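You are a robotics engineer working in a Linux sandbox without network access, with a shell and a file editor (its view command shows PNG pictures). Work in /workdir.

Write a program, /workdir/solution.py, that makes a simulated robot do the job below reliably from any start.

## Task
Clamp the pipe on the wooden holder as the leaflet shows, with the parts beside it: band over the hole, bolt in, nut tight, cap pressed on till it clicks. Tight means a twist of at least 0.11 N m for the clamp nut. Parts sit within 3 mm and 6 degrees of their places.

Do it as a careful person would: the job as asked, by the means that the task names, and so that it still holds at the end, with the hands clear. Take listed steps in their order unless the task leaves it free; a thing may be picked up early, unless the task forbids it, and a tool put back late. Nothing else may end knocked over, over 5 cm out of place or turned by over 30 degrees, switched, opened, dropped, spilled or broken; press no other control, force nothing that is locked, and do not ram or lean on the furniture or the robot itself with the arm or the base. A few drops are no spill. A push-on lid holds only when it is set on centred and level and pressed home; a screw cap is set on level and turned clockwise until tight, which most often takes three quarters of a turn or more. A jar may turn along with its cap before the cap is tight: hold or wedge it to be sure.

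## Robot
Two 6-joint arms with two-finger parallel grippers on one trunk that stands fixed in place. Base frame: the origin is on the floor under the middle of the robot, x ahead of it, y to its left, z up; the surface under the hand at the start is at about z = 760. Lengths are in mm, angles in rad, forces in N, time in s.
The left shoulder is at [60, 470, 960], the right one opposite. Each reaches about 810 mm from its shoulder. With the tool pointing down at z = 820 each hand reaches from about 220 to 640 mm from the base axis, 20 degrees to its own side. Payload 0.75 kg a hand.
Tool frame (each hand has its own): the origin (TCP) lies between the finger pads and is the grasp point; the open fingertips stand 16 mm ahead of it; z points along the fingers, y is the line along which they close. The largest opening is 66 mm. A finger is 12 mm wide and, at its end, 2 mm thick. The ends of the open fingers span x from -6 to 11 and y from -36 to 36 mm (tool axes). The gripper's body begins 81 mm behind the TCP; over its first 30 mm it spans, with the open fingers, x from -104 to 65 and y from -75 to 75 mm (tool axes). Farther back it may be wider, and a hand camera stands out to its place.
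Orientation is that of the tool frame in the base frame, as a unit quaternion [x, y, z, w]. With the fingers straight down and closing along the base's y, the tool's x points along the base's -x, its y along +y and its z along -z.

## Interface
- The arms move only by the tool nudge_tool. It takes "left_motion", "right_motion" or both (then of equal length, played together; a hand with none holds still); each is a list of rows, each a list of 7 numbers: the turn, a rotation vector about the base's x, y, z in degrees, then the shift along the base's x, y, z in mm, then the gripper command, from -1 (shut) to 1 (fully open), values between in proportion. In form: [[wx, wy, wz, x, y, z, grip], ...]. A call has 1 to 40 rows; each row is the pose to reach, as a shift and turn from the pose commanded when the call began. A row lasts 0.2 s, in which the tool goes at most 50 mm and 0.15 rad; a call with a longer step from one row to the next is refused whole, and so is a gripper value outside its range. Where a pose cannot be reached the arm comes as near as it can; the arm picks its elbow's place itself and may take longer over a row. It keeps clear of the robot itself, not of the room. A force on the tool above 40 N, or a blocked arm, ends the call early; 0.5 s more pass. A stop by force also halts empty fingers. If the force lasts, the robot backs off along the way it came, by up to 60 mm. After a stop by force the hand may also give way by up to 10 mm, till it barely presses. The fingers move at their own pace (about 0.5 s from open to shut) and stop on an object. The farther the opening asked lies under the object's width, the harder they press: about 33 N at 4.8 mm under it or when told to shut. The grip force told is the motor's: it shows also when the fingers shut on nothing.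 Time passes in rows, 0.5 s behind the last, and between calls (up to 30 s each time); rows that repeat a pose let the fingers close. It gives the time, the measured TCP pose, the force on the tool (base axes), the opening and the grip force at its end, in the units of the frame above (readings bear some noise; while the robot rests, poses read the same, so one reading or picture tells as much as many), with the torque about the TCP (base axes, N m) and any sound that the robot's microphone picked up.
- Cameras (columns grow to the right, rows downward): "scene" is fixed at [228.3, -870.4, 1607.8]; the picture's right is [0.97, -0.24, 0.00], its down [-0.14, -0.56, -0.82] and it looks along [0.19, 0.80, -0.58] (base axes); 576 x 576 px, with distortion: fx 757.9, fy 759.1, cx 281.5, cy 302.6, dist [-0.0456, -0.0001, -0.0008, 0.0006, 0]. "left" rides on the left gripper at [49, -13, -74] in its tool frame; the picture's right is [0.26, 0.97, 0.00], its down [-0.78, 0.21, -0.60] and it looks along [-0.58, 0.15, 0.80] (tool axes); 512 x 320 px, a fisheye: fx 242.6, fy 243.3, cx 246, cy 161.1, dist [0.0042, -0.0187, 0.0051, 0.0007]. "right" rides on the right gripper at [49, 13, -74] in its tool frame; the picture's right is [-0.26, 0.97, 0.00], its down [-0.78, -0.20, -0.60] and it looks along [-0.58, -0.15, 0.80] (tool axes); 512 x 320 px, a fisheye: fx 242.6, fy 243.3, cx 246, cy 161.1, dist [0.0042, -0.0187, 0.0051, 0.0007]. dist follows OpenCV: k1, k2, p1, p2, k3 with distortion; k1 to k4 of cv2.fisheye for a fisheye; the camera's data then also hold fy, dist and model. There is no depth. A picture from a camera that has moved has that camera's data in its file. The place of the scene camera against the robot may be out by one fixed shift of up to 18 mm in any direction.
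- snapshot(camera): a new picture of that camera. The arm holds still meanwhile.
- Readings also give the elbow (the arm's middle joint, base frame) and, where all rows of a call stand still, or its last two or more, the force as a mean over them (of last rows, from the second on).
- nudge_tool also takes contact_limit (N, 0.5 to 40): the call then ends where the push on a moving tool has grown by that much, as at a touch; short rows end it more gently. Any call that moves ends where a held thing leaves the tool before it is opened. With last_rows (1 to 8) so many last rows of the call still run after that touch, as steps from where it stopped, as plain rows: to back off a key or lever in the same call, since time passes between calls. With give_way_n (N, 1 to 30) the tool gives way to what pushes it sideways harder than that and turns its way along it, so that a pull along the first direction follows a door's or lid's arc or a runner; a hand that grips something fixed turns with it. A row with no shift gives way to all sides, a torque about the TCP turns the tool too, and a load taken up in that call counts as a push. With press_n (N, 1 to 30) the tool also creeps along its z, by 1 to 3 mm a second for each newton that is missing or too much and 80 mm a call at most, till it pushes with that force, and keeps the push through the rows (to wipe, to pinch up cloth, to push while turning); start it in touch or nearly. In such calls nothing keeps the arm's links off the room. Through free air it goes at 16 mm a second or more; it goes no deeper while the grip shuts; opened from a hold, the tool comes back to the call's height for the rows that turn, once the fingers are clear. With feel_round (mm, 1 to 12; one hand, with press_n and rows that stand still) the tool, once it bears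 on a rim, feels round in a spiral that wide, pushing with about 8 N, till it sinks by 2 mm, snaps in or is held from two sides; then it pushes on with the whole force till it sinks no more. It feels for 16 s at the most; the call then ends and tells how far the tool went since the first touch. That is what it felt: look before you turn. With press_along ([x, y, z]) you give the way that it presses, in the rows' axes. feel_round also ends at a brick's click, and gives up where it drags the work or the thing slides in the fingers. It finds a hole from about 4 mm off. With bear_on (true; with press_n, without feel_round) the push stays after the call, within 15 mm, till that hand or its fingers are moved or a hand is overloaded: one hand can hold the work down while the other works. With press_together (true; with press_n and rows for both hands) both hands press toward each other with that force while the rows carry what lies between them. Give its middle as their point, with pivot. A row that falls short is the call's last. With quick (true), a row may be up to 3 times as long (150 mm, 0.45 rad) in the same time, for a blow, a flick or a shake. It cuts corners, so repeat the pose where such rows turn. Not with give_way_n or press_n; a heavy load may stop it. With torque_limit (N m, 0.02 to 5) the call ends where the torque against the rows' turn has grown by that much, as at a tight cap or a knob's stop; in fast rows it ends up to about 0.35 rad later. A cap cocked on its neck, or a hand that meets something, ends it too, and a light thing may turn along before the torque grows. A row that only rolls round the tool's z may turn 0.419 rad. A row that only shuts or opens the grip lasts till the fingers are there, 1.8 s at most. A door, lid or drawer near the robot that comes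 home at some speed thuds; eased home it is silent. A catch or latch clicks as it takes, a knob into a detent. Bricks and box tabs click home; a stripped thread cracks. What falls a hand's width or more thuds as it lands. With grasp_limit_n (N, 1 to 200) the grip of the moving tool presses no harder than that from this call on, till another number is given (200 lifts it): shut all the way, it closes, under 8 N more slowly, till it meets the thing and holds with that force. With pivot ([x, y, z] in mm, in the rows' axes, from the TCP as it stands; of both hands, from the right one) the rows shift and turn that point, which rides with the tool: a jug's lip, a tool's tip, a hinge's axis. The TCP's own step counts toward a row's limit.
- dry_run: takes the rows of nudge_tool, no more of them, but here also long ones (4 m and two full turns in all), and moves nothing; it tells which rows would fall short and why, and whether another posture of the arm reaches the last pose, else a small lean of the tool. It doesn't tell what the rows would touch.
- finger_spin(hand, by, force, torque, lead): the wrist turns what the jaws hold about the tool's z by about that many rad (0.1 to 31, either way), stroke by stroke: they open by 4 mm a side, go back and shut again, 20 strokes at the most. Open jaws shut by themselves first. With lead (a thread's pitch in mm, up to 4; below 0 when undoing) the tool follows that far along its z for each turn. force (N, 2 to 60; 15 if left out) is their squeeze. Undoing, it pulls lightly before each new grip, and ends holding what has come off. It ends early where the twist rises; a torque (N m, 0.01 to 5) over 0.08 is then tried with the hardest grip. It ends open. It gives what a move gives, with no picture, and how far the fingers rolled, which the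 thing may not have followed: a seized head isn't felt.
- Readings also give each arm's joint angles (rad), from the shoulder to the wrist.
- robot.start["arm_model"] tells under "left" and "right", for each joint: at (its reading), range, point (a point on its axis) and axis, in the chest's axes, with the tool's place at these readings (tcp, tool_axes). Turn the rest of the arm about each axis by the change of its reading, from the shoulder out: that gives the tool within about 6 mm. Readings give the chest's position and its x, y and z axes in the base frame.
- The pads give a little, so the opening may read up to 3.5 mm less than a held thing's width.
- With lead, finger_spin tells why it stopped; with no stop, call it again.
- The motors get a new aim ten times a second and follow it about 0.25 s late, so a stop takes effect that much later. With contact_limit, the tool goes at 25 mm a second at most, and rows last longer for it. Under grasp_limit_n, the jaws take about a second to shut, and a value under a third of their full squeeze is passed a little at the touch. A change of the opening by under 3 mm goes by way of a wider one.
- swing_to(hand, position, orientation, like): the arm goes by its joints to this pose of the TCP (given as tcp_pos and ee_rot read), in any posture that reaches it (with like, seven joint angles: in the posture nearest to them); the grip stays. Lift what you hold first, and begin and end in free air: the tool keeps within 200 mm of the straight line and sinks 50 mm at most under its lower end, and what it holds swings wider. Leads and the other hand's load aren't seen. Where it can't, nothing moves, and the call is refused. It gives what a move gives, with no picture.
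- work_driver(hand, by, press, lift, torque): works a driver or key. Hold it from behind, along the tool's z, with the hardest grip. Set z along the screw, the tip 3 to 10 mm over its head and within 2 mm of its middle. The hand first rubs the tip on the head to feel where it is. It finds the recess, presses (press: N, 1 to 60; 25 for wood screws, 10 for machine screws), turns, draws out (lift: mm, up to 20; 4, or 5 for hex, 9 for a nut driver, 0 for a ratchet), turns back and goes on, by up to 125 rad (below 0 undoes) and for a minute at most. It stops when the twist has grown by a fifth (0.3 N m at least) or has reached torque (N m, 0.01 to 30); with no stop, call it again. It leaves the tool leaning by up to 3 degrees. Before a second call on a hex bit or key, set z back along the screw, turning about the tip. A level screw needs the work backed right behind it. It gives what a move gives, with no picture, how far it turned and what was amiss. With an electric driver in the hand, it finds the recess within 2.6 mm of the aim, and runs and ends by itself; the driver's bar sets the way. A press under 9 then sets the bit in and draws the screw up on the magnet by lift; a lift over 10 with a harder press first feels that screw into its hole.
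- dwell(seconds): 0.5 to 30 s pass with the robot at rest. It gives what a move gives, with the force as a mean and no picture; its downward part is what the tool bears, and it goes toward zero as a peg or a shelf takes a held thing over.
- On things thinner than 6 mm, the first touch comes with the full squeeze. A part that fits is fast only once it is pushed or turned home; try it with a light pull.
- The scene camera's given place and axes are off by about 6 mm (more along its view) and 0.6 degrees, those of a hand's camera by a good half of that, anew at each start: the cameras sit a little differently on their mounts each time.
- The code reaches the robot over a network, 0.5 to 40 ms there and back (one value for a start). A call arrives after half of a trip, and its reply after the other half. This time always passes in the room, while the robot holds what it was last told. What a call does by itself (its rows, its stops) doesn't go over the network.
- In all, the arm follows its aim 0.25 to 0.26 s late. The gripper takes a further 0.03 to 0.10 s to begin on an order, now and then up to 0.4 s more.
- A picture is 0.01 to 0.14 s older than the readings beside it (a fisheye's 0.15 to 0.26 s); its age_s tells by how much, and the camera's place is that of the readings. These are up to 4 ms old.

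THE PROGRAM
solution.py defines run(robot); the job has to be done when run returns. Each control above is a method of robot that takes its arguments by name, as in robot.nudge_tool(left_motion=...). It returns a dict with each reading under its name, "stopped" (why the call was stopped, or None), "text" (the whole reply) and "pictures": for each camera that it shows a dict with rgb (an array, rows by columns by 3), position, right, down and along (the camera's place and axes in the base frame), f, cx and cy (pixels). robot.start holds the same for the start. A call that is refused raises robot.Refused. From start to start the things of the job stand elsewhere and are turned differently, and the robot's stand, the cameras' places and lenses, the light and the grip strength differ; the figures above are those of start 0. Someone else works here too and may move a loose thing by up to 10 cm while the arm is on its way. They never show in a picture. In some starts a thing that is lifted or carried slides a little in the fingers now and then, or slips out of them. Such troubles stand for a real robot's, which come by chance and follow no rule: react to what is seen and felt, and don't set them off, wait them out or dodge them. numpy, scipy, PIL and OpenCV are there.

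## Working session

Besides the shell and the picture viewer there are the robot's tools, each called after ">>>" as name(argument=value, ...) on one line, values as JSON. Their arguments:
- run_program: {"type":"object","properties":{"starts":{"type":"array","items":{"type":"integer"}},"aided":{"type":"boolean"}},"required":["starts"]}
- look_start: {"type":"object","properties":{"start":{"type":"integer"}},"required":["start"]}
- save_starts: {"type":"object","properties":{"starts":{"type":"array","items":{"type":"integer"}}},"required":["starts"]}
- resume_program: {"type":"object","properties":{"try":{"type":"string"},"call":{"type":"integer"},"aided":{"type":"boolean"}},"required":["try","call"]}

Start 0 reads:
time_s: 0.0
left_tcp_pos: [313.2, 166.0, 1105.0]
left_ee_rot: [0.002, 1.0, 0.008, -0.006]
left_contact_force: [0.0, 0.4, 0.0]
left_moment: [-0.04, -0.02, 0.01]
left_finger_gap: 66.2
left_finger_force: 0.0
left_joint angles: [0.878, 0.155, 0.0, 1.223, 0.0, 1.784, 0.873]
left_elbow: [126.5, 387.0, 1246.3]
right_tcp_pos: [324.3, -140.3, 1029.4]
right_ee_rot: [-0.002, 1.0, -0.008, -0.007]
right_contact_force: [-0.6, 0.6, 0.3]
right_moment: [0.01, -0.03, -0.02]
right_finger_gap: 66.0
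right_finger_force: 0.1
right_joint angles: [0.894, 0.232, 0.0, 1.37, 0.002, 1.56, 0.89]
right_elbow: [141.2, -370.7, 1237.2]
chest position: [-0.1, -0.1, 960.1]
chest axes: [[1.0, 0.0, 0.0], [0.0, 1.0, 0.0], [0.0, 0.0, 1.0]]
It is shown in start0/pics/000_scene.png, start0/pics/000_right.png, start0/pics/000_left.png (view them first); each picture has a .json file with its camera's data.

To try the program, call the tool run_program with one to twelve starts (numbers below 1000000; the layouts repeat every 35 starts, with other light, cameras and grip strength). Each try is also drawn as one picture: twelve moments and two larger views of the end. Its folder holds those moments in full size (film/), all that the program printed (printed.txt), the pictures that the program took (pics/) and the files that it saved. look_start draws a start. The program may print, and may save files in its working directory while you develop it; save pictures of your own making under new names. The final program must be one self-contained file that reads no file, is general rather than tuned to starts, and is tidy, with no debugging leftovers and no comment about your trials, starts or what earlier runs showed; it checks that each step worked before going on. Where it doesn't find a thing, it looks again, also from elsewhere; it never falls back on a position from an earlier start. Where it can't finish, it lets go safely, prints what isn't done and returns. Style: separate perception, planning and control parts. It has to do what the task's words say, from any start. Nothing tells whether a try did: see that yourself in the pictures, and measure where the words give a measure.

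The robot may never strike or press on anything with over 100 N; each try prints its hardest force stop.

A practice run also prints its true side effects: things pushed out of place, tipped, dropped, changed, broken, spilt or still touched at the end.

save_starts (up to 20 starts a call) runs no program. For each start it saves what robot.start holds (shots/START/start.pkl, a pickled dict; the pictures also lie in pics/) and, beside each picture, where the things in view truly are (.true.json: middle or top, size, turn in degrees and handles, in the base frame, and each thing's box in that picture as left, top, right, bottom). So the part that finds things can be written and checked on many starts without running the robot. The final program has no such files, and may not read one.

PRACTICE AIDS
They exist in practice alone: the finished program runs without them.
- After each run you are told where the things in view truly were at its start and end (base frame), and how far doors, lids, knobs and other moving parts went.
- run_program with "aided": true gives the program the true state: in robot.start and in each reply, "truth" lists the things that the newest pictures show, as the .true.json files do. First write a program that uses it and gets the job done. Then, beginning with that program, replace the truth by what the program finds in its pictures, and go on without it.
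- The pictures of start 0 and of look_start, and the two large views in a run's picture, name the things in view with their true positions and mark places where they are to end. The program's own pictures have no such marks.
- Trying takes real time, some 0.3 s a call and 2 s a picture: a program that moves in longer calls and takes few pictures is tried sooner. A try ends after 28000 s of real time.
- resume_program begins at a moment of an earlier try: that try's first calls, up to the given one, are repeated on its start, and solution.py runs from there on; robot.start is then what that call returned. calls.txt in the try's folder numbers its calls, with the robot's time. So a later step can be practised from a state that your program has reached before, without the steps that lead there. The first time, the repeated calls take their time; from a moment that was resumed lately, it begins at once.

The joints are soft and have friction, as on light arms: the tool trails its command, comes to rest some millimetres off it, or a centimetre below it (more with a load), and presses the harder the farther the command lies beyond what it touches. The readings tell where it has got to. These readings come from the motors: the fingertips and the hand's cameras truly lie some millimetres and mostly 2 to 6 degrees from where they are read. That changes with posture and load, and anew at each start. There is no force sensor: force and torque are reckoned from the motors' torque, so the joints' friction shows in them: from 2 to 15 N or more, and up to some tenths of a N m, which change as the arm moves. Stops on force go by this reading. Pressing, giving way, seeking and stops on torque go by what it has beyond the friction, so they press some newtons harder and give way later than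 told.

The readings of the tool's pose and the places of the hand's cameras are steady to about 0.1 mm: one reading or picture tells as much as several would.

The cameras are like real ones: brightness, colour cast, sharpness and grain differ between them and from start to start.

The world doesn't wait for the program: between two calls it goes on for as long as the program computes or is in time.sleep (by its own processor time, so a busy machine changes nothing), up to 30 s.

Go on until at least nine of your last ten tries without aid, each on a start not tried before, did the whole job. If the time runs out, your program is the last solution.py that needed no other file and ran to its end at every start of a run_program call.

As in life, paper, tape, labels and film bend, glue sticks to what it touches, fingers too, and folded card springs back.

```bash
cd /workdir; ls -laR . | head -50; cat start0/pics/*.json; nproc; python3 -c "import cv2, numpy, scipy; print(cv2.__version__, numpy.__version__, scipy.__version__)"
```

```text
.:
total 16
drwxr-xr-x  4 agent agent 4096 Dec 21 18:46 .
drwxr-xr-x 22 root  root  4096 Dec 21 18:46 ..
drwxr-xr-x  2 agent agent 4096 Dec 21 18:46 pics
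drwxr-xr-x  3 agent agent 4096 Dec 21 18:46 start0

./pics:
total 8
drwxr-xr-x 2 agent agent 4096 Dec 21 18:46 .
drwxr-xr-x 4 agent agent 4096 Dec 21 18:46 ..

./start0:
total 12
drwxr-xr-x 3 agent agent 4096 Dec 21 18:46 .
drwxr-xr-x 4 agent agent 4096 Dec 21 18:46 ..
drwxr-xr-x 2 agent agent 4096 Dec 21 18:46 pics

./start0/pics:
total 996
drwxr-xr-x 2 agent agent   4096 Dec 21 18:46 .
drwxr-xr-x 3 agent agent   4096 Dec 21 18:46 ..
-rw-r--r-- 1 agent agent    271 Jan  1  1970 000_left.json
-rw-r--r-- 1 agent agent 247472 Jan  1  1970 000_left.png
-rw-r--r-- 1 agent agent    275 Jan  1  1970 000_right.json
-rw-r--r-- 1 agent agent 242768 Jan  1  1970 000_right.png
-rw-r--r-- 1 agent agent    273 Jan  1  1970 000_scene.json
-rw-r--r-- 1 agent agent 501225 Jan  1  1970 000_scene.png
{"position": [265.5, 152.1, 1178.6], "right": [-0.2532, 0.9673, 0.0171], "down": [0.7833, 0.1945, 0.5905], "along": [0.5678, 0.1629, -0.8069], "f": 242.6, "cx": 246.0, "cy": 161.1, "fy": 243.3, "dist": [0.0042, -0.0187, 0.0051, 0.0007], "model": "fisheye", "age_s": 0.22}{"position": [277.1, -126.4, 1103.6], "right": [0.2512, 0.9678, -0.0193], "down": [0.7848, -0.1919, 0.5892], "along": [0.5665, -0.1632, -0.8077], "f": 242.6, "cx": 246.0, "cy": 161.1, "fy": 243.3, "dist": [0.0042, -0.0187, 0.0051, 0.0007], "model": "fisheye", "age_s": 0.249}{"position": [228.3, -870.4, 1607.8], "right": [0.9719, -0.2355, 0.0], "down": [-0.1355, -0.559, -0.818], "along": [0.1927, 0.795, -0.5752], "f": 757.9, "cx": 281.5, "cy": 302.6, "fy": 759.1, "dist": [-0.0456, -0.0001, -0.0008, 0.0006, 0], "model": "radial", "age_s": 0.12}2
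4.12.0 2.3.5 1.16.1
```

View /workdir/start0/pics/000_scene.png

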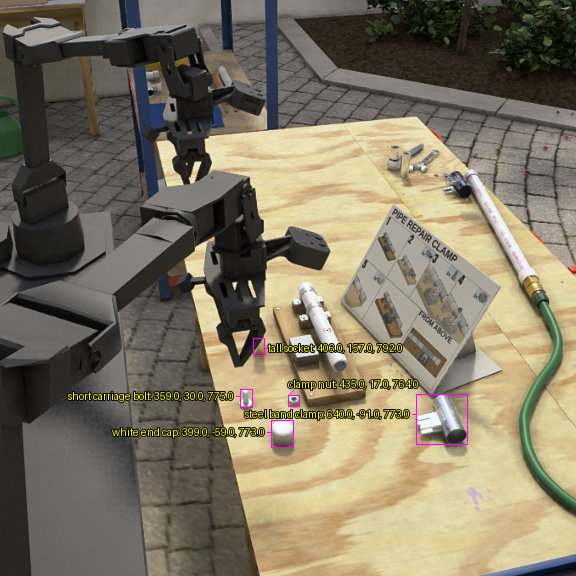

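View /workdir/start0/pics/000_right.png

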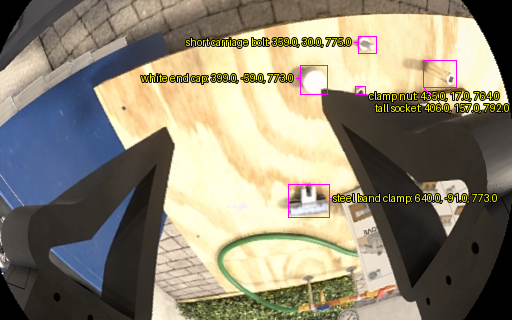

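View /workdir/start0/pics/000_left.png

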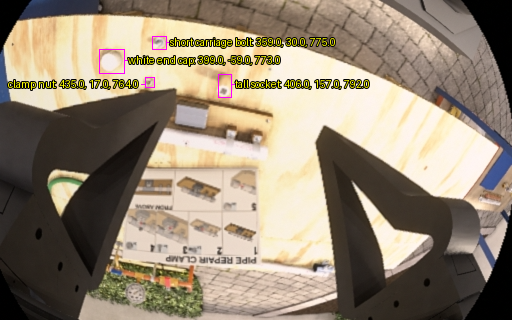

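>>> save_starts(starts=[0,1,2,3,4,5,6,7,8,9,10,11,12,13,14,15,16,17,18,19])

```text
shots/0: start.pkl, pics/000_scene.true.json, pics/000_right.true.json, pics/000_left.true.json
shots/1: start.pkl, pics/000_scene.true.json, pics/000_right.true.json, pics/000_left.true.json
shots/2: start.pkl, pics/000_scene.true.json, pics/000_right.true.json, pics/000_left.true.json
shots/3: start.pkl, pics/000_scene.true.json, pics/000_right.true.json, pics/000_left.true.json
shots/4: start.pkl, pics/000_scene.true.json, pics/000_right.true.json, pics/000_left.true.json
shots/5: start.pkl, pics/000_scene.true.json, pics/000_right.true.json, pics/000_left.true.json
shots/6: start.pkl, pics/000_scene.true.json, pics/000_right.true.json, pics/000_left.true.json
shots/7: start.pkl, pics/000_scene.true.json, pics/000_right.true.json, pics/000_left.true.json
shots/8: start.pkl, pics/000_scene.true.json, pics/000_right.true.json, pics/000_left.true.json
shots/9: start.pkl, pics/000_scene.true.json, pics/000_right.true.json, pics/000_left.true.json
shots/10: start.pkl, pics/000_scene.true.json, pics/000_right.true.json, pics/000_left.true.json
shots/11: start.pkl, pics/000_scene.true.json, pics/000_right.true.json, pics/000_left.true.json
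shots/12: start.pkl, pics/000_scene.true.json, pics/000_right.true.json, pics/000_left.true.json
shots/13: start.pkl, pics/000_scene.true.json, pics/000_right.true.json, pics/000_left.true.json
shots/14: start.pkl, pics/000_scene.true.json, pics/000_right.true.json, pics/000_left.true.json
shots/15: start.pkl, pics/000_scene.true.json, pics/000_right.true.json, pics/000_left.true.json
shots/16: start.pkl, pics/000_scene.true.json, pics/000_right.true.json, pics/000_left.true.json
shots/17: start.pkl, pics/000_scene.true.json, pics/000_right.true.json, pics/000_left.true.json
shots/18: start.pkl, pics/000_scene.true.json, pics/000_right.true.json, pics/000_left.true.json
shots/19: start.pkl, pics/000_scene.true.json, pics/000_right.true.json, pics/000_left.true.json
```

```bash
cd /workdir; ls -R shots | head -40; cat shots/0/pics/*scene*.true.json
```

```text
shots:
0
1
10
11
12
13
14
15
16
17
18
19
2
3
4
5
6
7
8
9

shots/0:
pics
start.pkl

shots/0/pics:
000_left.json
000_left.png
000_left.true.json
000_right.json
000_right.png
000_right.true.json
000_scene.json
000_scene.png
000_scene.true.json

shots/1:
pics
start.pkl
{"time_s": 0.0, "things": [{"name": "steel band clamp", "centre": [640.0, -91.0, 773.0], "size": [76.0, 64.0, 32.0], "yaw": -96.0, "tilt": 11, "foot_top_z": [752.0, 795.0], "box": [416, 394, 467, 444]}, {"name": "short carriage bolt", "centre": [359.0, 30.0, 775.0], "size": [20.0, 20.0, 30.0], "yaw": -17.0, "tilt": 0, "foot_top_z": [760.0, 790.0], "box": [240, 389, 252, 407]}, {"name": "clamp nut", "centre": [435.0, 17.0, 764.0], "size": [14.0, 16.0, 8.0], "yaw": 83.0, "tilt": 0, "foot_top_z": [760.0, 768.0], "box": [288, 395, 299, 406]}, {"name": "white end cap", "centre": [399.0, -59.0, 773.0], "size": [33.0, 33.0, 27.0], "yaw": -124.0, "tilt": 0, "foot_top_z":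 [760.0, 787.0], "box": [271, 420, 293, 447]}, {"name": "tall socket", "centre": [406.0, 157.0, 792.0], "size": [19.0, 19.0, 64.0], "yaw": -107.0, "tilt": 0, "foot_top_z": [760.0, 823.0], "box": [253, 338, 264, 355]}]}
```

>>> save_starts(starts=[20,21,22,23,24,25,26,27,28,29,30,31,32,33,34])

```text
start 20: the simulator could not run this start; take another
shots/21: start.pkl, pics/000_scene.true.json, pics/000_right.true.json, pics/000_left.true.json
shots/22: start.pkl, pics/000_scene.true.json, pics/000_right.true.json, pics/000_left.true.json
shots/23: start.pkl, pics/000_scene.true.json, pics/000_right.true.json, pics/000_left.true.json
shots/24: start.pkl, pics/000_scene.true.json, pics/000_right.true.json, pics/000_left.true.json
shots/25: start.pkl, pics/000_scene.true.json, pics/000_right.true.json, pics/000_left.true.json
shots/26: start.pkl, pics/000_scene.true.json, pics/000_right.true.json, pics/000_left.true.json
shots/27: start.pkl, pics/000_scene.true.json, pics/000_right.true.json, pics/000_left.true.json
shots/28: start.pkl, pics/000_scene.true.json, pics/000_right.true.json, pics/000_left.true.json
shots/29: start.pkl, pics/000_scene.true.json, pics/000_right.true.json, pics/000_left.true.json
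shots/30: start.pkl, pics/000_scene.true.json, pics/000_right.true.json, pics/000_left.true.json
shots/31: start.pkl, pics/000_scene.true.json, pics/000_right.true.json, pics/000_left.true.json
shots/32: start.pkl, pics/000_scene.true.json, pics/000_right.true.json, pics/000_left.true.json
shots/33: start.pkl, pics/000_scene.true.json, pics/000_right.true.json, pics/000_left.true.json
shots/34: start.pkl, pics/000_scene.true.json, pics/000_right.true.json, pics/000_left.true.json
```

```bash
cd /workdir; mkdir -p tmp; python3 -c "
import pickle,json
d=pickle.load(open('shots/0/start.pkl','rb'))
for k,v in d.items():
    if k=='pictures':
        for c,p in v.items(): print(c,{a:(b if a!='rgb' else b.shape) for a,b in p.items()})
    else: print(k,repr(v))
import cv2
im=cv2.imread('shots/0/pics/000_scene.png')
cv2.imwrite('tmp/a.png',cv2.resize(im[190:470,220:520],None,fx=4,fy=4,interpolation=cv2.INTER_CUBIC))
"

```

```text
stopped None
text 'time_s: 0.0\nleft_tcp_pos: [313.2, 166.0, 1105.0]\nleft_ee_rot: [0.002, 1.0, 0.008, -0.006]\nleft_contact_force: [0.0, 0.4, 0.0]\nleft_moment: [-0.04, -0.02, 0.01]\nleft_finger_gap: 66.2\nleft_finger_force: 0.0\nleft_joint angles: [0.878, 0.155, 0.0, 1.223, 0.0, 1.784, 0.873]\nleft_elbow: [126.5, 387.0, 1246.3]\nright_tcp_pos: [324.3, -140.3, 1029.4]\nright_ee_rot: [-0.002, 1.0, -0.008, -0.007]\nright_contact_force: [-0.6, 0.6, 0.3]\nright_moment: [0.01, -0.03, -0.02]\nright_finger_gap: 66.0\nright_finger_force: 0.1\nright_joint angles: [0.894, 0.232, 0.0, 1.37, 0.002, 1.56, 0.89]\nright_elbow: [141.2, -370.7, 1237.2]\nchest position: [-0.1, -0.1, 960.1]\nchest axes: [[1.0, 0.0, 0.0], [0.0, 1.0, 0.0], [0.0, 0.0, 1.0]]'
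time_s 0.0
left_tcp_pos [313.2, 166.0, 1105.0]
left_ee_rot [0.002, 1.0, 0.008, -0.006]
left_contact_force [0.0, 0.4, 0.0]
left_moment [-0.04, -0.02, 0.01]
left_finger_gap 66.2
left_finger_force 0.0
left_joint angles [0.878, 0.155, 0.0, 1.223, 0.0, 1.784, 0.873]
left_elbow [126.5, 387.0, 1246.3]
right_tcp_pos [324.3, -140.3, 1029.4]
right_ee_rot [-0.002, 1.0, -0.008, -0.007]
right_contact_force [-0.6, 0.6, 0.3]
right_moment [0.01, -0.03, -0.02]
right_finger_gap 66.0
right_finger_force 0.1
right_joint angles [0.894, 0.232, 0.0, 1.37, 0.002, 1.56, 0.89]
right_elbow [141.2, -370.7, 1237.2]
chest position [-0.1, -0.1, 960.1]
chest axes [[1.0, 0.0, 0.0], [0.0, 1.0, 0.0], [0.0, 0.0, 1.0]]
scene {'position': array([ 228.3, -870.4, 1607.8]), 'right': array([ 0.9719, -0.2355,  0.    ]), 'down': array([-0.1355, -0.559 , -0.818 ]), 'along': array([ 0.1927,  0.795 , -0.5752]), 'f': 757.9, 'cx': 281.5, 'cy': 302.6, 'fy': 759.1, 'dist': array([-0.0456, -0.0001, -0.0008,  0.0006,  0.    ]), 'model': 'radial', 'age_s': 0.12, 'rgb': (576, 576, 3)}
right {'position': array([ 277.1, -126.4, 1103.6]), 'right': array([ 0.2512,  0.9678, -0.0193]), 'down': array([ 0.7848, -0.1919,  0.5892]), 'along': array([ 0.5665, -0.1632, -0.8077]), 'f': 242.6, 'cx': 246.0, 'cy': 161.1, 'fy': 243.3, 'dist': array([ 0.0042, -0.0187,  0.0051,  0.0007]), 'model': 'fisheye', 'age_s': 0.249, 'rgb': (320, 512, 3)}
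left {'position': array([ 265.5,  152.1, 1178.6]), 'right': array([-0.2532,  0.9673,  0.0171]), 'down': array([0.7833, 0.1945, 0.5905]), 'along': array([ 0.5678,  0.1629, -0.8069]), 'f': 242.6, 'cx': 246.0, 'cy': 161.1, 'fy': 243.3, 'dist': array([ 0.0042, -0.0187,  0.0051,  0.0007]), 'model': 'fisheye', 'age_s': 0.22, 'rgb': (320, 512, 3)}
arm_model {'left': {'at': [0.8772, 0.15464, 0.0, 1.22313, -0.00035, 1.7839, 0.87301], 'range': [[-3.05433, 3.05433], [-1.81514, 1.22173], [0.0, 0.0], [0.03491, 3.10669], [-3.05433, 3.05433], [-1.8326, 2.19911], [-3.05433, 3.05433]], 'point': [[60.0, 470.0, -48.0], [60.0, 470.0, 0.0], [60.0, 470.0, 0.0], [127.2, 389.2, 287.3], [252.6, 238.3, 325.6], [315.4, 162.8, 344.8], [314.1, 164.5, 240.1]], 'axis': [[0.0, 0.0, -1.0], [0.7689, 0.6393, 0.0], [0.0, 0.0, 0.0], [0.7689, 0.6393, 0.0], [-0.6274, 0.7547, -0.1919], [0.7689, 0.6394, 0.0004], [0.0125, -0.0156, 0.9998]], 'slides': [False, False, False, False, False, False, False], 'tcp': [313.0, 165.9, 145.1], 'tool_axes': [[-0.9999, 0.0033, 0.0118], [0.0035, 0.9999, 0.0156], [-0.0117, 0.0156, -0.9998]]}, 'right': {'at': [0.89431, 0.23161, 0.0, 1.37043, 0.00122, 1.56085, 0.88942], 'range': [[-3.05433, 3.05433], [-1.81514, 1.22173], [0.0, 0.0], [0.03491, 3.10669], [-3.05433, 3.05433], [-1.8326, 2.19911], [-3.05433, 3.05433]], 'point': [[60.0, -470.0, -48.1], [60.0, -470.0, 0.0], [60.0, -470.0, 0.0], [139.4, -371.1, 278.3], [264.5, -215.2, 272.1], [327.1, -137.3, 269.0], [325.6, -138.9, 164.3]], 'axis': [[0.0, 0.0, 1.0], [-0.7798, 0.626, 0.0], [0.0, 0.0, 0.0], [-0.7798, 0.626, 0.0], [0.6257, 0.7794, -0.0312], [-0.7798, 0.626, 0.0012], [-0.0142, -0.0158, -0.9998]], 'slides': [False, False, False, False, False, False, False], 'tcp': [324.3, -140.4, 69.3], 'tool_axes': [[-0.9999, -0.0041, 0.0135],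 [-0.0043, 0.9999, -0.0157], [-0.0134, -0.0158, -0.9998]]}}
```

View /workdir/tmp/a.png

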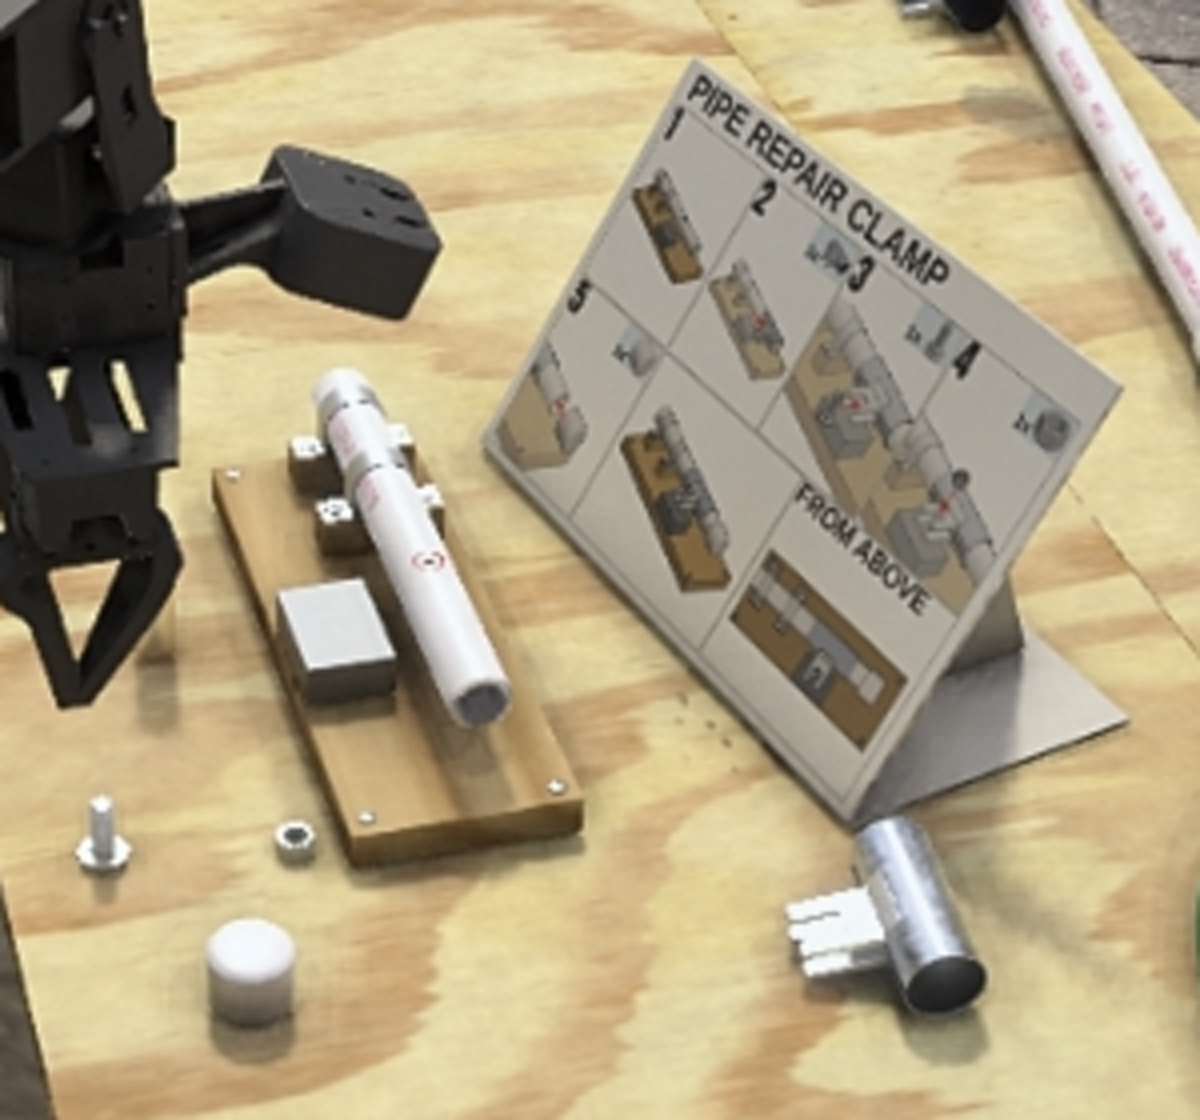

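```bash
cd /workdir; python3 -c "
import pickle,json,glob,os
import numpy as np, cv2
S=[s for s in range(35) if os.path.exists(f'shots/{s}/start.pkl')]
for s in S:
    d=pickle.load(open(f'shots/{s}/start.pkl','rb'))
    T={}
    for c in ['scene','left','right']:
        for t in json.load(open(f'shots/{s}/pics/000_{c}.true.json'))['things']: T[t['name']]=t
    print(s,np.round(d['pictures']['scene']['position']).astype(int),' | '.join('%s %s y%d'%(n.split()[-1],[int(x) for x in T[n]['centre']],T[n]['yaw']) for n in sorted(T)))
ims=[cv2.putText(cv2.imread(f'shots/{s}/pics/000_scene.png'),str(s),(10,30),0,1,(0,0,255),2) for s in S]
for k in range(3):
    b=ims[k*12:k*12+12]
    while len(b)<12:b.append(b[0]*0)
    cv2.imwrite(f'tmp/m{k}.png',cv2.resize(np.vstack([np.hstack(b[i*4:i*4+4]) for i in range(3)]),None,fx=0.85,fy=0.85,interpolation=cv2.INTER_AREA))
"

```

```text
0 [ 228 -870 1608] nut [435, 17, 764] y83 | bolt [359, 30, 775] y-17 | clamp [640, -91, 773] y-96 | socket [406, 157, 792] y-107 | cap [399, -59, 773] y-124Traceback (most recent call last):
  File "<string>", line 10, in <module>
    print(s,np.round(d['pictures']['scene']['position']).astype(int),' | '.join('%s %s y%d'%(n.split()[-1],[int(x) for x in T[n]['centre']],T[n]['yaw']) for n in sorted(T)))
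                                                                     ~~~~~~~~~~^^^^^^^^^^^^^^^^^^^^^^^^^^^^^^^^^^^^^^^^^^^^^^^^^^^^^^^^^^^^^^^^^^^^^^^^^^^^^^^^^^^^^^^^^^^^^
  File "<string>", line 10, in <genexpr>
    print(s,np.round(d['pictures']['scene']['position']).astype(int),' | '.join('%s %s y%d'%(n.split()[-1],[int(x) for x in T[n]['centre']],T[n]['yaw']) for n in sorted(T)))
                                                                                                                                            ~~~~^^^^^^^
KeyError: 'yaw'
```

View /workdir/tmp/m0.png

```text
The path /workdir/tmp/m0.png does not exist. Please provide a valid path.
```

```bash
cd /workdir; python3 -c "
import pickle,json,glob,os
import numpy as np, cv2
S=[s for s in range(35) if os.path.exists(f'shots/{s}/start.pkl')]
for s in S:
    d=pickle.load(open(f'shots/{s}/start.pkl','rb'))
    T={}
    for c in ['scene','left','right']:
        for t in json.load(open(f'shots/{s}/pics/000_{c}.true.json'))['things']: T[t['name']]=t
    print(s,np.round(d['pictures']['scene']['position']).astype(int),' | '.join('%s %s y%s'%(n.split()[-1],[int(x) for x in T[n]['centre']],T[n].get('yaw')) for n in sorted(T)))
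ims=[cv2.putText(cv2.imread(f'shots/{s}/pics/000_scene.png'),str(s),(10,30),0,1,(0,0,255),2) for s in S]
for k in range(3):
    b=ims[k*12:k*12+12]
    while len(b)<12:b.append(b[0]*0)
    cv2.imwrite(f'tmp/m{k}.png',cv2.resize(np.vstack([np.hstack(b[i*4:i*4+4]) for i in range(3)]),None,fx=0.85,fy=0.85,interpolation=cv2.INTER_AREA))
"

```

```text
0 [ 228 -870 1608] nut [435, 17, 764] y83.0 | bolt [359, 30, 775] y-17.0 | clamp [640, -91, 773] y-96.0 | socket [406, 157, 792] y-107.0 | cap [399, -59, 773] y-124.0
1 [ 221  685 1438] leaflet [683, 225, 854] y-94.0 | nut [425, 73, 764] y-29.0 | bolt [448, -21, 775] y52.0 | half [426, -581, 990] yNone | clamp [538, -51, 773] y-117.0 | socket [441, 191, 792] y-64.0 | cap [518, -222, 773] y-159.0
2 [ 339  608 1399] leaflet [676, 50, 854] y-99.0 | nut [357, -28, 764] y-120.0 | bolt [435, -69, 775] y64.0 | clamp [420, -682, 965] y-80.0 | half [426, -681, 990] yNone | clamp [517, -202, 773] y-128.0 | socket [382, 36, 792] y-97.0 | cap [369, -178, 773] y-124.0
3 [ 296 -498 1424] leaflet [707, 116, 854] y-80.0 | nut [437, 184, 764] y-159.0 | bolt [443, -62, 775] y81.0 | clamp [420, -582, 965] y-80.0 | half [426, -581, 990] yNone | clamp [550, -48, 773] y-96.0 | socket [373, 174, 792] y-74.0 | cap [498, -138, 773] y119.0
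4 [  36 -599 1703] nut [438, -594, 968] y120.0 | bolt [440, -597, 968] y120.0 | nut [488, 263, 764] y39.0 | socket [550, -690, 974] y-50.0 | pen [420, -950, 969] y-20.0 | block [430, -810, 975] y-82.0 | bolt [436, 192, 775] y98.0 | socket [550, -630, 974] y-90.0 | half [476, -481, 990] yNone | clamp [592, -29, 773] y-84.0 | dish [670, -490, 981] y-90.0 | socket [449, 315, 792] y-108.0 | drawer [456, -720, 872] yNone | torch [580, -880, 982] y-105.0 | cap [515, -24, 773] y130.0 | brush [710, -750, 980] y-87.0
5 [ -26  504 1848] leaflet [633, -19, 854] y-91.0 | nut [299, -135, 764] y-53.0 | bolt [389, -84, 775] y154.0 | clamp [486, -145, 773] y-110.0 | socket [385, -18, 792] y-80.0 | cap [417, -271, 773] y161.0
6 [  38 -933 1538] leaflet [614, 88, 854] y-81.0 | nut [393, 32, 764] y-132.0 | bolt [396, -206, 775] y85.0 | clamp [569, -204, 773] y-89.0 | socket [356, -14, 792] y-106.0 | cap [474, -239, 773] y20.0
7 [ -62  618 1801] leaflet [605, 150, 854] y-94.0 | nut [375, 74, 764] y118.0 | bolt [350, -61, 775] y-99.0 | clamp [573, -161, 773] y-100.0 | socket [358, 144, 792] y-120.0 | cap [389, -252, 773] y98.0
8 [-120  247 1478] leaflet [635, 149, 854] y-70.0 | nut [429, -68, 764] y140.0 | bolt [374, 14, 775] y40.0 | clamp [370, -632, 965] y-80.0 | half [376, -631, 990] yNone | clamp [570, -87, 773] y-78.0 | socket [299, 93, 792] y-64.0 | cap [483, -275, 773] y-179.0
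9 [ 350 -485 1589] leaflet [675, 219, 854] y-68.0 | nut [431, 134, 764] y159.0 | bolt [446, -15, 775] y129.0 | clamp [420, -582, 965] y-80.0 | half [426, -581, 990] yNone | clamp [552, -46, 773] y-70.0 | socket [445, 232, 792] y-117.0 | cap [480, -223, 773] y1.0
10 [ 420 -573 1479] leaflet [699, 145, 854] y-72.0 | nut [397, -84, 764] y75.0 | bolt [358, 3, 775] y172.0 | clamp [420, -582, 965] y-80.0 | half [426, -581, 990] yNone | clamp [555, -91, 773] y-89.0 | socket [378, 130, 792] y-122.0 | cap [485, -202, 773] y112.0
11 [ -12  773 1377] leaflet [679, 332, 854] y-91.0 | nut [429, 122, 764] y89.0 | bolt [358, 150, 775] y-4.0 | clamp [471, 38, 773] y-128.0 | socket [444, 256, 792] y-112.0 | cap [368, -101, 773] y-91.0
12 [ 152  -14 1687] leaflet [681, 60, 854] y-88.0 | nut [392, -3, 764] y-109.0 | bolt [363, -140, 775] y133.0 | clamp [420, -632, 965] y-80.0 | half [426, -631, 990] yNone | clamp [453, -127, 773] y-118.0 | socket [394, 65, 792] y-120.0 | cap [504, -221, 773] y3.0
13 [ 209  676 1353] leaflet [657, 109, 854] y-96.0 | nut [337, 64, 764] y-41.0 | bolt [451, -115, 775] y-51.0 | clamp [370, -632, 965] y-80.0 | half [376, -631, 990] yNone | clamp [538, -144, 773] y-85.0 | socket [340, 109, 792] y-76.0 | cap [380, -103, 773] y170.0
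14 [-246  772 2185] leaflet [665, 277, 854] y-78.0 | nut [390, 134, 764] y102.0 | bolt [394, 89, 775] y-3.0 | clamp [420, -482, 965] y-80.0 | half [426, -481, 990] yNone | clamp [536, 40, 773] y-109.0 | socket [441, 305, 792] y-94.0 | cap [365, -20, 773] y133.0
15 [-245  690 2177] leaflet [651, 39, 854] y-90.0 | nut [358, 18, 764] y138.0 | bolt [309, -36, 775] y-171.0 | clamp [370, -682, 965] y-80.0 | half [376, -681, 990] yNone | clamp [426, -184, 773] y-113.0 | socket [349, -86, 792] y-87.0 | cap [337, -321, 773] y-52.0
16 [ 143  448 1581] leaflet [704, 105, 854] y-105.0 | nut [371, 192, 764] y-122.0 | bolt [360, -34, 775] y21.0 | clamp [534, -140, 773] y-89.0 | socket [445, 257, 792] y-56.0 | cap [410, -91, 773] y21.0
17 [ 197  676 1334] leaflet [634, 127, 854] y-90.0 | nut [400, 117, 764] y134.0 | bolt [444, 85, 775] y140.0 | clamp [585, -127, 773] y-113.0 | socket [394, 59, 792] y-78.0 | cap [462, -104, 773] y12.0
18 [ -34 -327 1511] leaflet [629, 31, 854] y-90.0 | nut [306, 113, 764] y-154.0 | bolt [349, -6, 775] y117.0 | clamp [499, -80, 773] y-83.0 | socket [378, 126, 792] y-72.0 | cap [324, -121, 773] y-113.0
19 [  16  303 1577] leaflet [636, 112, 854] y-78.0 | nut [416, -112, 764] y-139.0 | bolt [325, -129, 775] y-105.0 | clamp [370, -682, 965] y-80.0 | half [376, -681, 990] yNone | clamp [521, -134, 773] y-117.0 | socket [331, 5, 792] y-80.0 | cap [316, -70, 773] y-15.0
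21 [ 135  498 1514] leaflet [639, 128, 854] y-93.0 | nut [423, -89, 764] y-126.0 | bolt [434, -33, 775] y-152.0 | clamp [420, -632, 965] y-80.0 | half [426, -631, 990] yNone | clamp [534, -123, 773] y-60.0 | dish [620, -640, 981] y-90.0 | socket [394, 15, 792] y-85.0 | cap [377, -246, 773] y26.0
22 [  93 -367 1513] leaflet [664, 186, 854] y-85.0 | nut [429, 35, 764] y-87.0 | bolt [384, -29, 775] y55.0 | clamp [420, -532, 965] y-80.0 | half [426, -531, 990] yNone | clamp [582, -63, 773] y-114.0 | socket [393, 165, 792] y-69.0 | cap [476, 33, 773] y-30.0
23 [-484  536 1486] leaflet [653, 187, 854] y-73.0 | nut [352, 138, 764] y145.0 | bolt [367, -28, 775] y-142.0 | clamp [456, -101, 773] y-87.0 | socket [436, 15, 792] y-61.0 | cap [573, -155, 773] y-39.0
24 [ 446 -508 1507] leaflet [683, 159, 854] y-68.0 | nut [400, 32, 764] y145.0 | bolt [417, -63, 775] y-40.0 | clamp [585, -77, 773] y-67.0 | socket [404, 246, 792] y-105.0 | cap [399, -121, 773] y-81.0
25 [ 291  544 1577] nut [419, 207, 764] y74.0 | bolt [433, 43, 775] y-49.0 | clamp [617, -82, 773] y-95.0 | socket [459, 220, 792] y-104.0 | cap [430, -40, 773] y104.0
26 [-222  401 1321] nut [425, 54, 764] y80.0 | bolt [337, -5, 775] y-112.0 | clamp [420, -582, 965] y-80.0 | half [426, -581, 990] yNone | clamp [603, -57, 773] y-110.0 | socket [382, 124, 792] y-91.0 | cap [407, -142, 773] y-22.0
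27 [-207 -241 1356] leaflet [683, 221, 854] y-107.0 | nut [345, 36, 764] y-63.0 | bolt [357, 118, 775] y-167.0 | clamp [575, -21, 773] y-101.0 | socket [423, 98, 792] y-80.0 | cap [406, 39, 773] y-9.0
28 [ 173  642 1434] bolt [340, -747, 968] y120.0 | leaflet [587, 201, 854] y-93.0 | nut [346, -20, 764] y71.0 | bolt [416, -72, 775] y-40.0 | clamp [370, -632, 965] y-80.0 | half [376, -631, 990] yNone | clamp [544, -89, 773] y-91.0 | dish [570, -640, 981] y-90.0 | socket [316, 122, 792] y-113.0 | cap [340, -179, 773] y-61.0
29 [ 326 -563 1353] nut [422, 178, 764] y66.0 | bolt [376, -44, 775] y-30.0 | clamp [534, -105, 773] y-90.0 | socket [423, 53, 792] y-119.0 | cap [421, -107, 773] y-40.0
30 [ 352  672 1453] leaflet [668, 157, 854] y-102.0 | nut [356, 50, 764] y28.0 | bolt [407, 152, 775] y91.0 | clamp [568, -111, 773] y-126.0 | socket [394, 250, 792] y-85.0 | cap [440, -123, 773] y93.0
31 [ 145  363 1603] nut [338, -794, 968] y120.0 | bolt [339, -797, 968] y120.0 | leaflet [614, 89, 854] y-87.0 | nut [350, 53, 764] y-156.0 | bolt [354, -247, 775] y52.0 | socket [450, -830, 974] y-90.0 | clamp [370, -682, 965] y-80.0 | half [376, -681, 990] yNone | clamp [521, -162, 773] y-75.0 | dish [570, -690, 981] y-90.0 | socket [350, 100, 792] y-107.0 | cap [323, -301, 773] y162.0
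32 [ 164  732 1326] leaflet [632, 165, 854] y-113.0 | nut [384, 37, 764] y-72.0 | bolt [365, 85, 775] y-89.0 | clamp [532, -90, 773] y-105.0 | socket [388, 141, 792] y-72.0 | cap [420, -80, 773] y-73.0
33 [-150  430 1839] leaflet [604, 87, 854] y-83.0 | nut [311, 28, 764] y-8.0 | bolt [337, -142, 775] y-116.0 | clamp [564, -147, 773] y-58.0 | socket [344, -62, 792] y-68.0 | cap [400, -256, 773] y68.0
34 [-228 1057 1941] leaflet [674, 138, 854] y-92.0 | nut [424, 66, 764] y89.0 | bolt [406, 171, 775] y-19.0 | clamp [420, -482, 965] y-80.0 | half [426, -481, 990] yNone | clamp [496, 59, 773] y-100.0 | socket [436, 363, 792] y-112.0 | cap [405, -132, 773] y-93.0
```

View /workdir/tmp/m0.png

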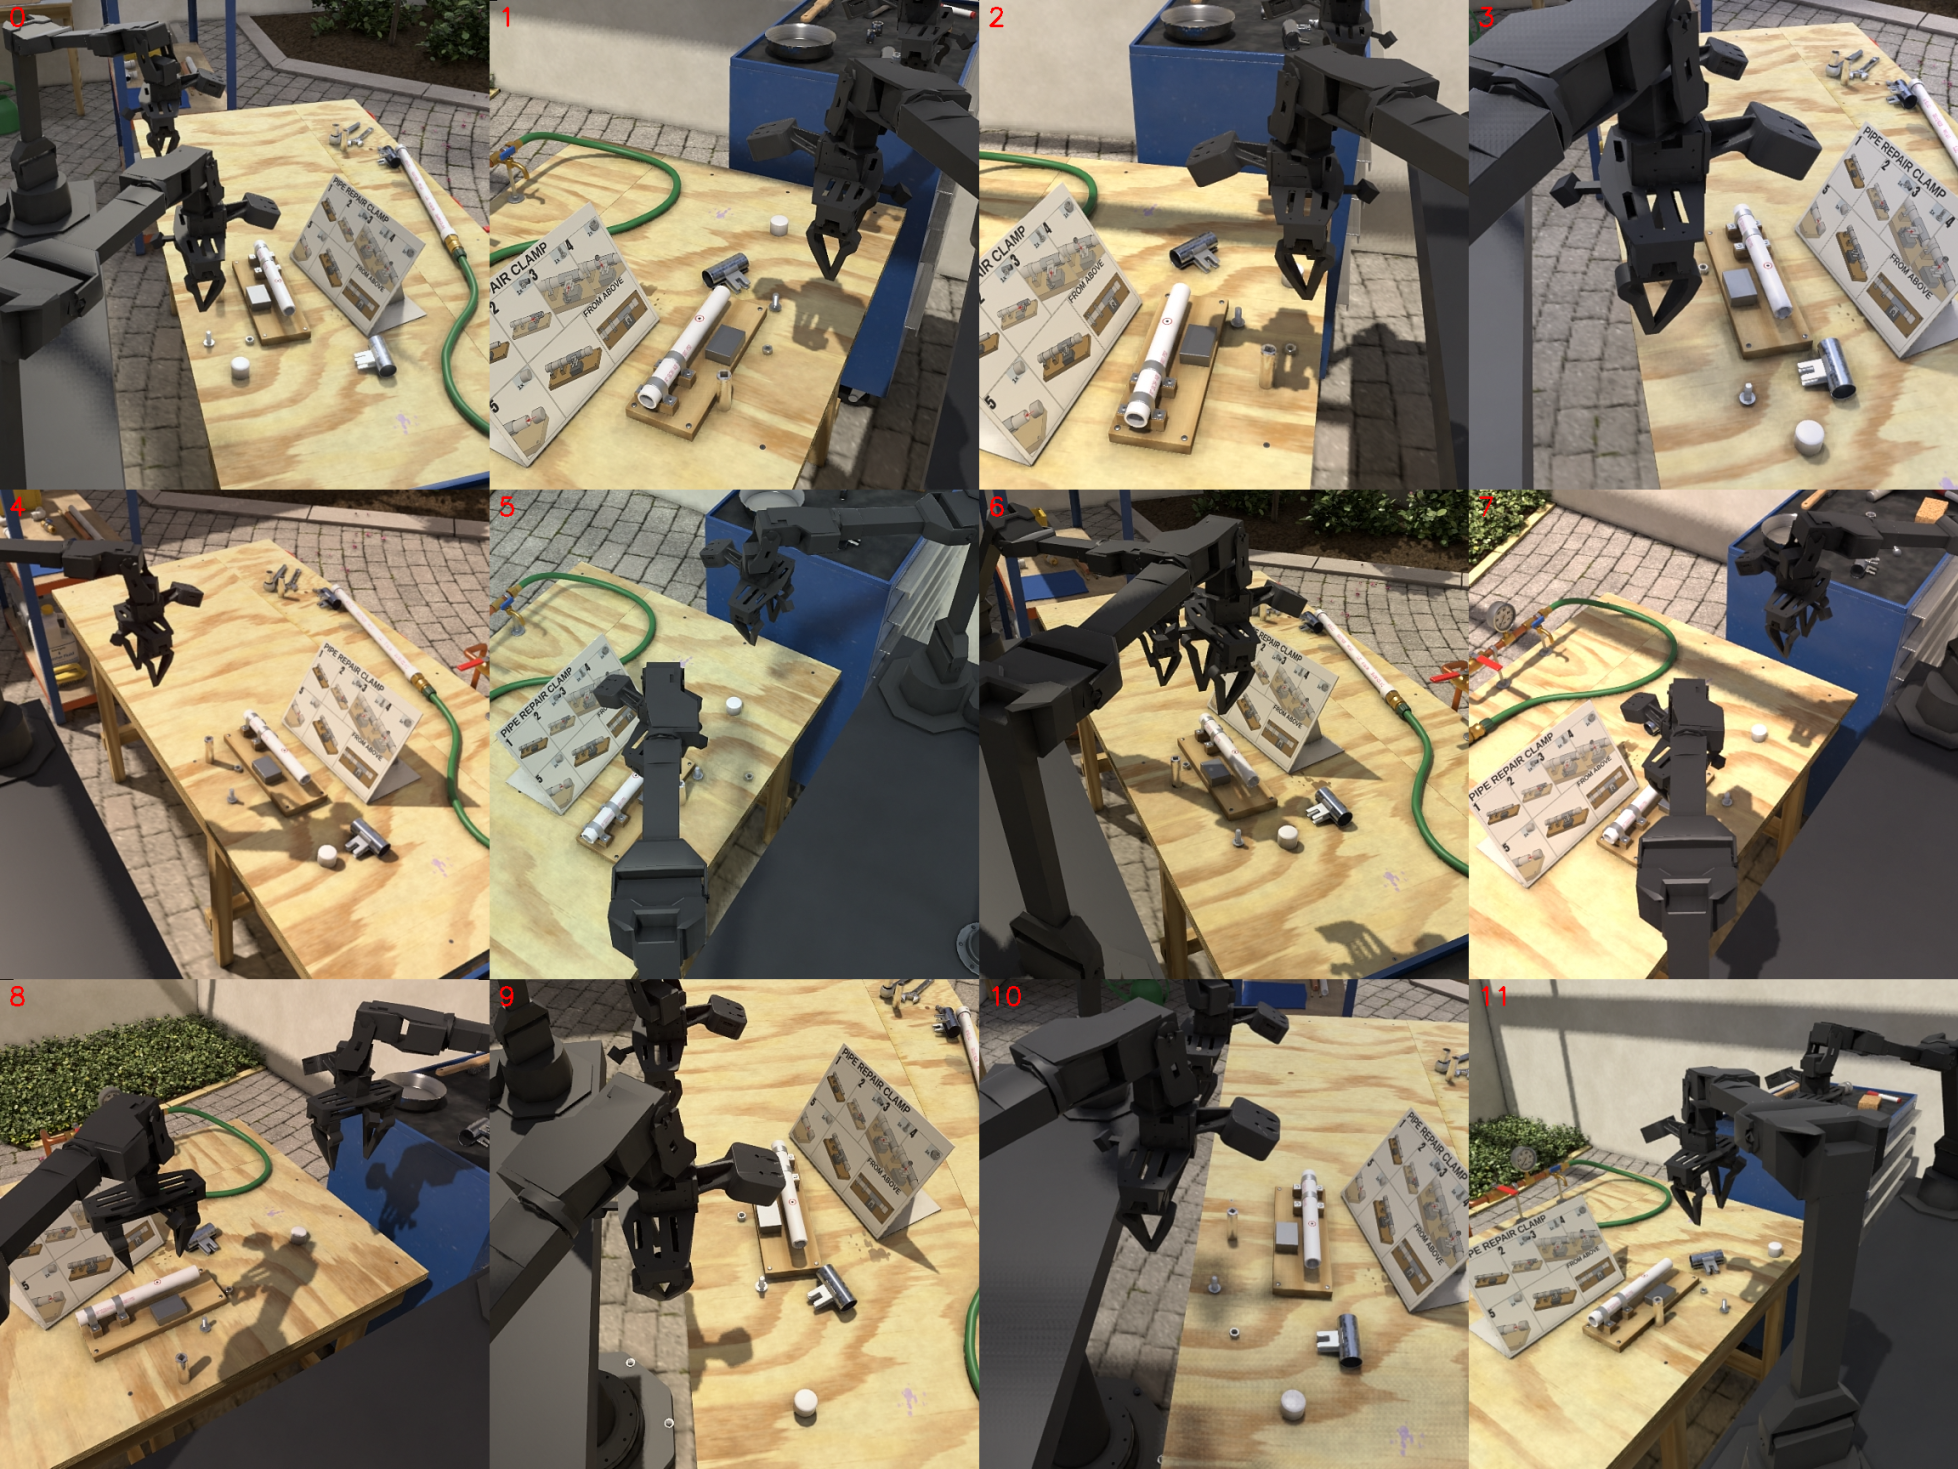

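```bash
cd /workdir; cat > lib0.py <<'EOF'
import numpy as np, cv2, pickle
from scipy.spatial.transform import Rotation as Rot
DOWN=np.array([[-1.,0,0],[0,1,0],[0,0,-1]])
def Rz(d): return Rot.from_euler('z',d,degrees=True).as_matrix()
def Ry(d): return Rot.from_euler('y',d,degrees=True).as_matrix()
def Rx(d): return Rot.from_euler('x',d,degrees=True).as_matrix()
np.set_printoptions(precision=2,suppress=True,linewidth=200)
class Arm:
    def __init__(s,robot,side):
        s.r=robot; s.side=side; s.last=robot.start
        s.p,s.R=s.read(); s.g=1.0
    def read(s,d=None):
        d=d or s.last
        return np.array(d[s.side+'_tcp_pos']),Rot.from_quat(d[s.side+'_ee_rot']).as_matrix()
    def move(s,p=None,R=None,g=None,step=30,rstep=0.12,hold=0,**kw):
        p=s.p if p is None else np.array(p,float); R=s.R if R is None else R
        g=s.g if g is None else g
        rv=Rot.from_matrix(R@s.R.T).as_rotvec(); d=p-s.p
        n=int(max(1,np.ceil(np.linalg.norm(d)/step),np.ceil(np.linalg.norm(rv)/rstep)))
        rows=[[*np.degrees(rv*k/n),*(d*k/n),g] for k in range(1,n+1)]
        rows+=[rows[-1]]*hold
        s.last=s.r.nudge_tool(**{s.side+'_motion':[[float(x) for x in r] for r in rows]},**kw)
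        s.p,s.R,s.g=p,R,g
        a,b=s.read()
        print(s.side,'t',s.last['time_s'],'cmd',p,'err',a-p,np.degrees(Rot.from_matrix(b@R.T).as_rotvec()),'F',s.last[s.side+'_contact_force'],'gap',s.last[s.side+'_finger_gap'],s.last['stopped'])
        return s.last
EOF
cat > solution.py <<'EOF'
import sys; sys.path.insert(0,'/workdir')
from lib0 import *
def run(robot):
    print(robot.start.get('truth'))
    L=Arm(robot,'left'); R=Arm(robot,'right')
    r=L.move([520,200,960],DOWN)
    print(r['text']); print(r.keys(), r['pictures'].keys())
    r=robot.snapshot(camera='left'); print(r['text'],r.keys()); print(r.get('truth'))
    L.move([560,230,930],Ry(-25)@DOWN); robot.snapshot(camera='left')
    L.move([570,160,930],Ry(-25)@DOWN); robot.snapshot(camera='left')
    L.move([570,100,920],Ry(-25)@DOWN); robot.snapshot(camera='left')
    L.move([500,130,900],DOWN); robot.snapshot(camera='left')
    L.move([500,100,860],DOWN); robot.snapshot(camera='left')
    robot.snapshot(camera='scene')
    L.move([400,250,1000],DOWN)
    R.move([620,-91,850],DOWN); robot.snapshot(camera='right')
    R.move([620,-91,810],DOWN); robot.snapshot(camera='right')
    R.move([500,-91,900],DOWN)
    R.move([399,-59,820],DOWN); robot.snapshot(camera='right')
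    R.move([359,30,820],DOWN); robot.snapshot(camera='right')
    robot.snapshot(camera='scene')
EOF
```

```text
(no output)
```

>>> run_program(starts=[0], aided=true)

```text
start 0: the program ran to its end; ended at 18 s after 24 calls; force stops 0; side effects: none; picture: runs/003_start0/film.png
truly, at the start (base frame, mm): steel band clamp middle [640.0, -91.0, 773.0], turned -96.0 degrees; short carriage bolt middle [359.0, 30.0, 775.0], turned -17.0 degrees; clamp nut middle [435.0, 17.0, 764.0], turned 83.0 degrees; white end cap middle [399.0, -59.0, 773.0], turned -124.0 degrees; tall socket middle [406.0, 157.0, 792.0], turned -107.0 degrees
truly, at the end (base frame, mm): steel band clamp middle [640.0, -91.0, 773.0], turned -96.0 degrees; short carriage bolt middle [359.0, 30.0, 775.0], turned -17.0 degrees; clamp nut middle [435.0, 17.0, 764.0], turned 83.0 degrees; white end cap middle [399.0, -59.0, 773.0], turned -124.0 degrees; tall socket middle [406.0, 157.0, 792.0], turned -107.0 degrees; clamp leaflet middle [693.0, 138.0, 854.0], turned -77.0 degrees
truly, parts that move: hose connector release collar slides from 0 (shut) to 4 (open) mm: -0 at the start, -0 to -0 on the way, -0 at the end; red supply valve lever turns from 0 (shut) to 90 (open) degrees: 0 at the start, 0 to 0 on the way, 0 at the end
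t_moment', 'left_finger_gap', 'left_finger_force', 'left_joint angles', 'left_elbow', 'right_tcp_pos', 'right_ee_rot', 'right_contact_force', 'right_moment', 'right_finger_gap', 'right_finger_force', 'right_joint angles', 'right_elbow', "left joints allow a turn about the tool's z of", 'chest position', 'chest axes', 'truth', 'pictures']) dict_keys([])
taken dict_keys(['stopped', 'text', 'taken', 'truth', 'pictures'])
[{'name': 'steel band clamp', 'centre': [640.0, -91.0, 773.0], 'size': [76.0, 64.0, 32.0], 'yaw': -96.0, 'tilt': 11, 'foot_top_z': [752.0, 795.0]}, {'name': 'short carriage bolt', 'centre': [359.0, 30.0, 775.0], 'size': [20.0, 20.0, 30.0], 'yaw': -17.0, 'tilt': 0, 'foot_top_z': [760.0, 790.0]}, {'name': 'clamp nut', 'centre': [435.0, 17.0, 764.0], 'size': [14.0, 16.0, 8.0], 'yaw': 83.0, 'tilt': 0, 'foot_top_z': [760.0, 768.0]}, {'name': 'white end cap', 'centre': [399.0, -59.0, 773.0], 'size': [33.0, 33.0, 27.0], 'yaw': -124.0, 'tilt': 0, 'foot_top_z': [760.0, 787.0]}, {'name': 'tall socket', 'centre': [406.0, 157.0, 792.0], 'size': [19.0, 19.0, 64.0], 'yaw': -107.0, 'tilt': 0, 'foot_top_z': [760.0, 823.0]}, {'name': 'clamp leaflet', 'centre': [693.0, 138.0, 854.0], 'size': [300.0, 148.0, 187.0], 'yaw': -77.0, 'tilt': 0, 'foot_top_z': [760.0, 947.0]}]
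left t 3.7 cmd [560. 230. 930.] err [ -4.6  -0.7 -12.6] [ 0.15  1.46 -0.67] F [10.2, -5.3, -0.9] gap 66.2 None
left t 4.9 cmd [570. 160. 930.] err [-4.2  5.5 -4.3] [ 0.1   0.51 -0.45] F [-9.0, 6.8, -0.2] gap 66.2 None
left t 6.0 cmd [570. 100. 920.] err [-4.6  4.8 -6.5] [ 0.24  0.51 -0.53] F [-10.3, 9.0, -2.1] gap 66.2 None
left t 7.4 cmd [500. 130. 900.] err [ -3.7   0.  -13.7] [0.46 0.57 0.34] F [12.8, -10.2, -1.2] gap 66.2 None
left t 8.3 cmd [500. 100. 860.] err [-5.2  5.8 -2.9] [ 0.23  0.46 -0.23] F [-11.1, 9.0, -0.4] gap 66.2 None
left t 10.5 cmd [ 400.  250. 1000.] err [-0.4 -2.  -1.8] [-0.11  0.23  0.11] F [5.4, -4.3, 2.1] gap 66.2 None
right t 12.9 cmd [620. -91. 850.] err [-98.2 -16.2  61.9] [ 0.23 -0.34 -0.11] F [-2.8, -0.5, 1.5] gap 66.0 None
right t 13.8 cmd [620. -91. 810.] err [-102.   -19.1   42.6] [-1.26  1.26 -0.11] F [15.3, 11.5, -1.7] gap 66.0 None
right t 15.4 cmd [500. -91. 900.] err [-97.9 -18.   50.8] [-0.69  0.57  0.23] F [8.2, 6.7, 0.1] gap 66.0 None
right t 16.9 cmd [399. -59. 820.] err [-99.1 -19.6  53.4] [-0.69  0.46  0.23] F [4.8, 6.8, -0.7] gap 66.0 None
right t 18.2 cmd [359.  30. 820.] err [-98.3 -23.7  57.7] [-0.34  0.    0.23] F [-4.0, -9.0, 0.1] gap 66.0 None
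```

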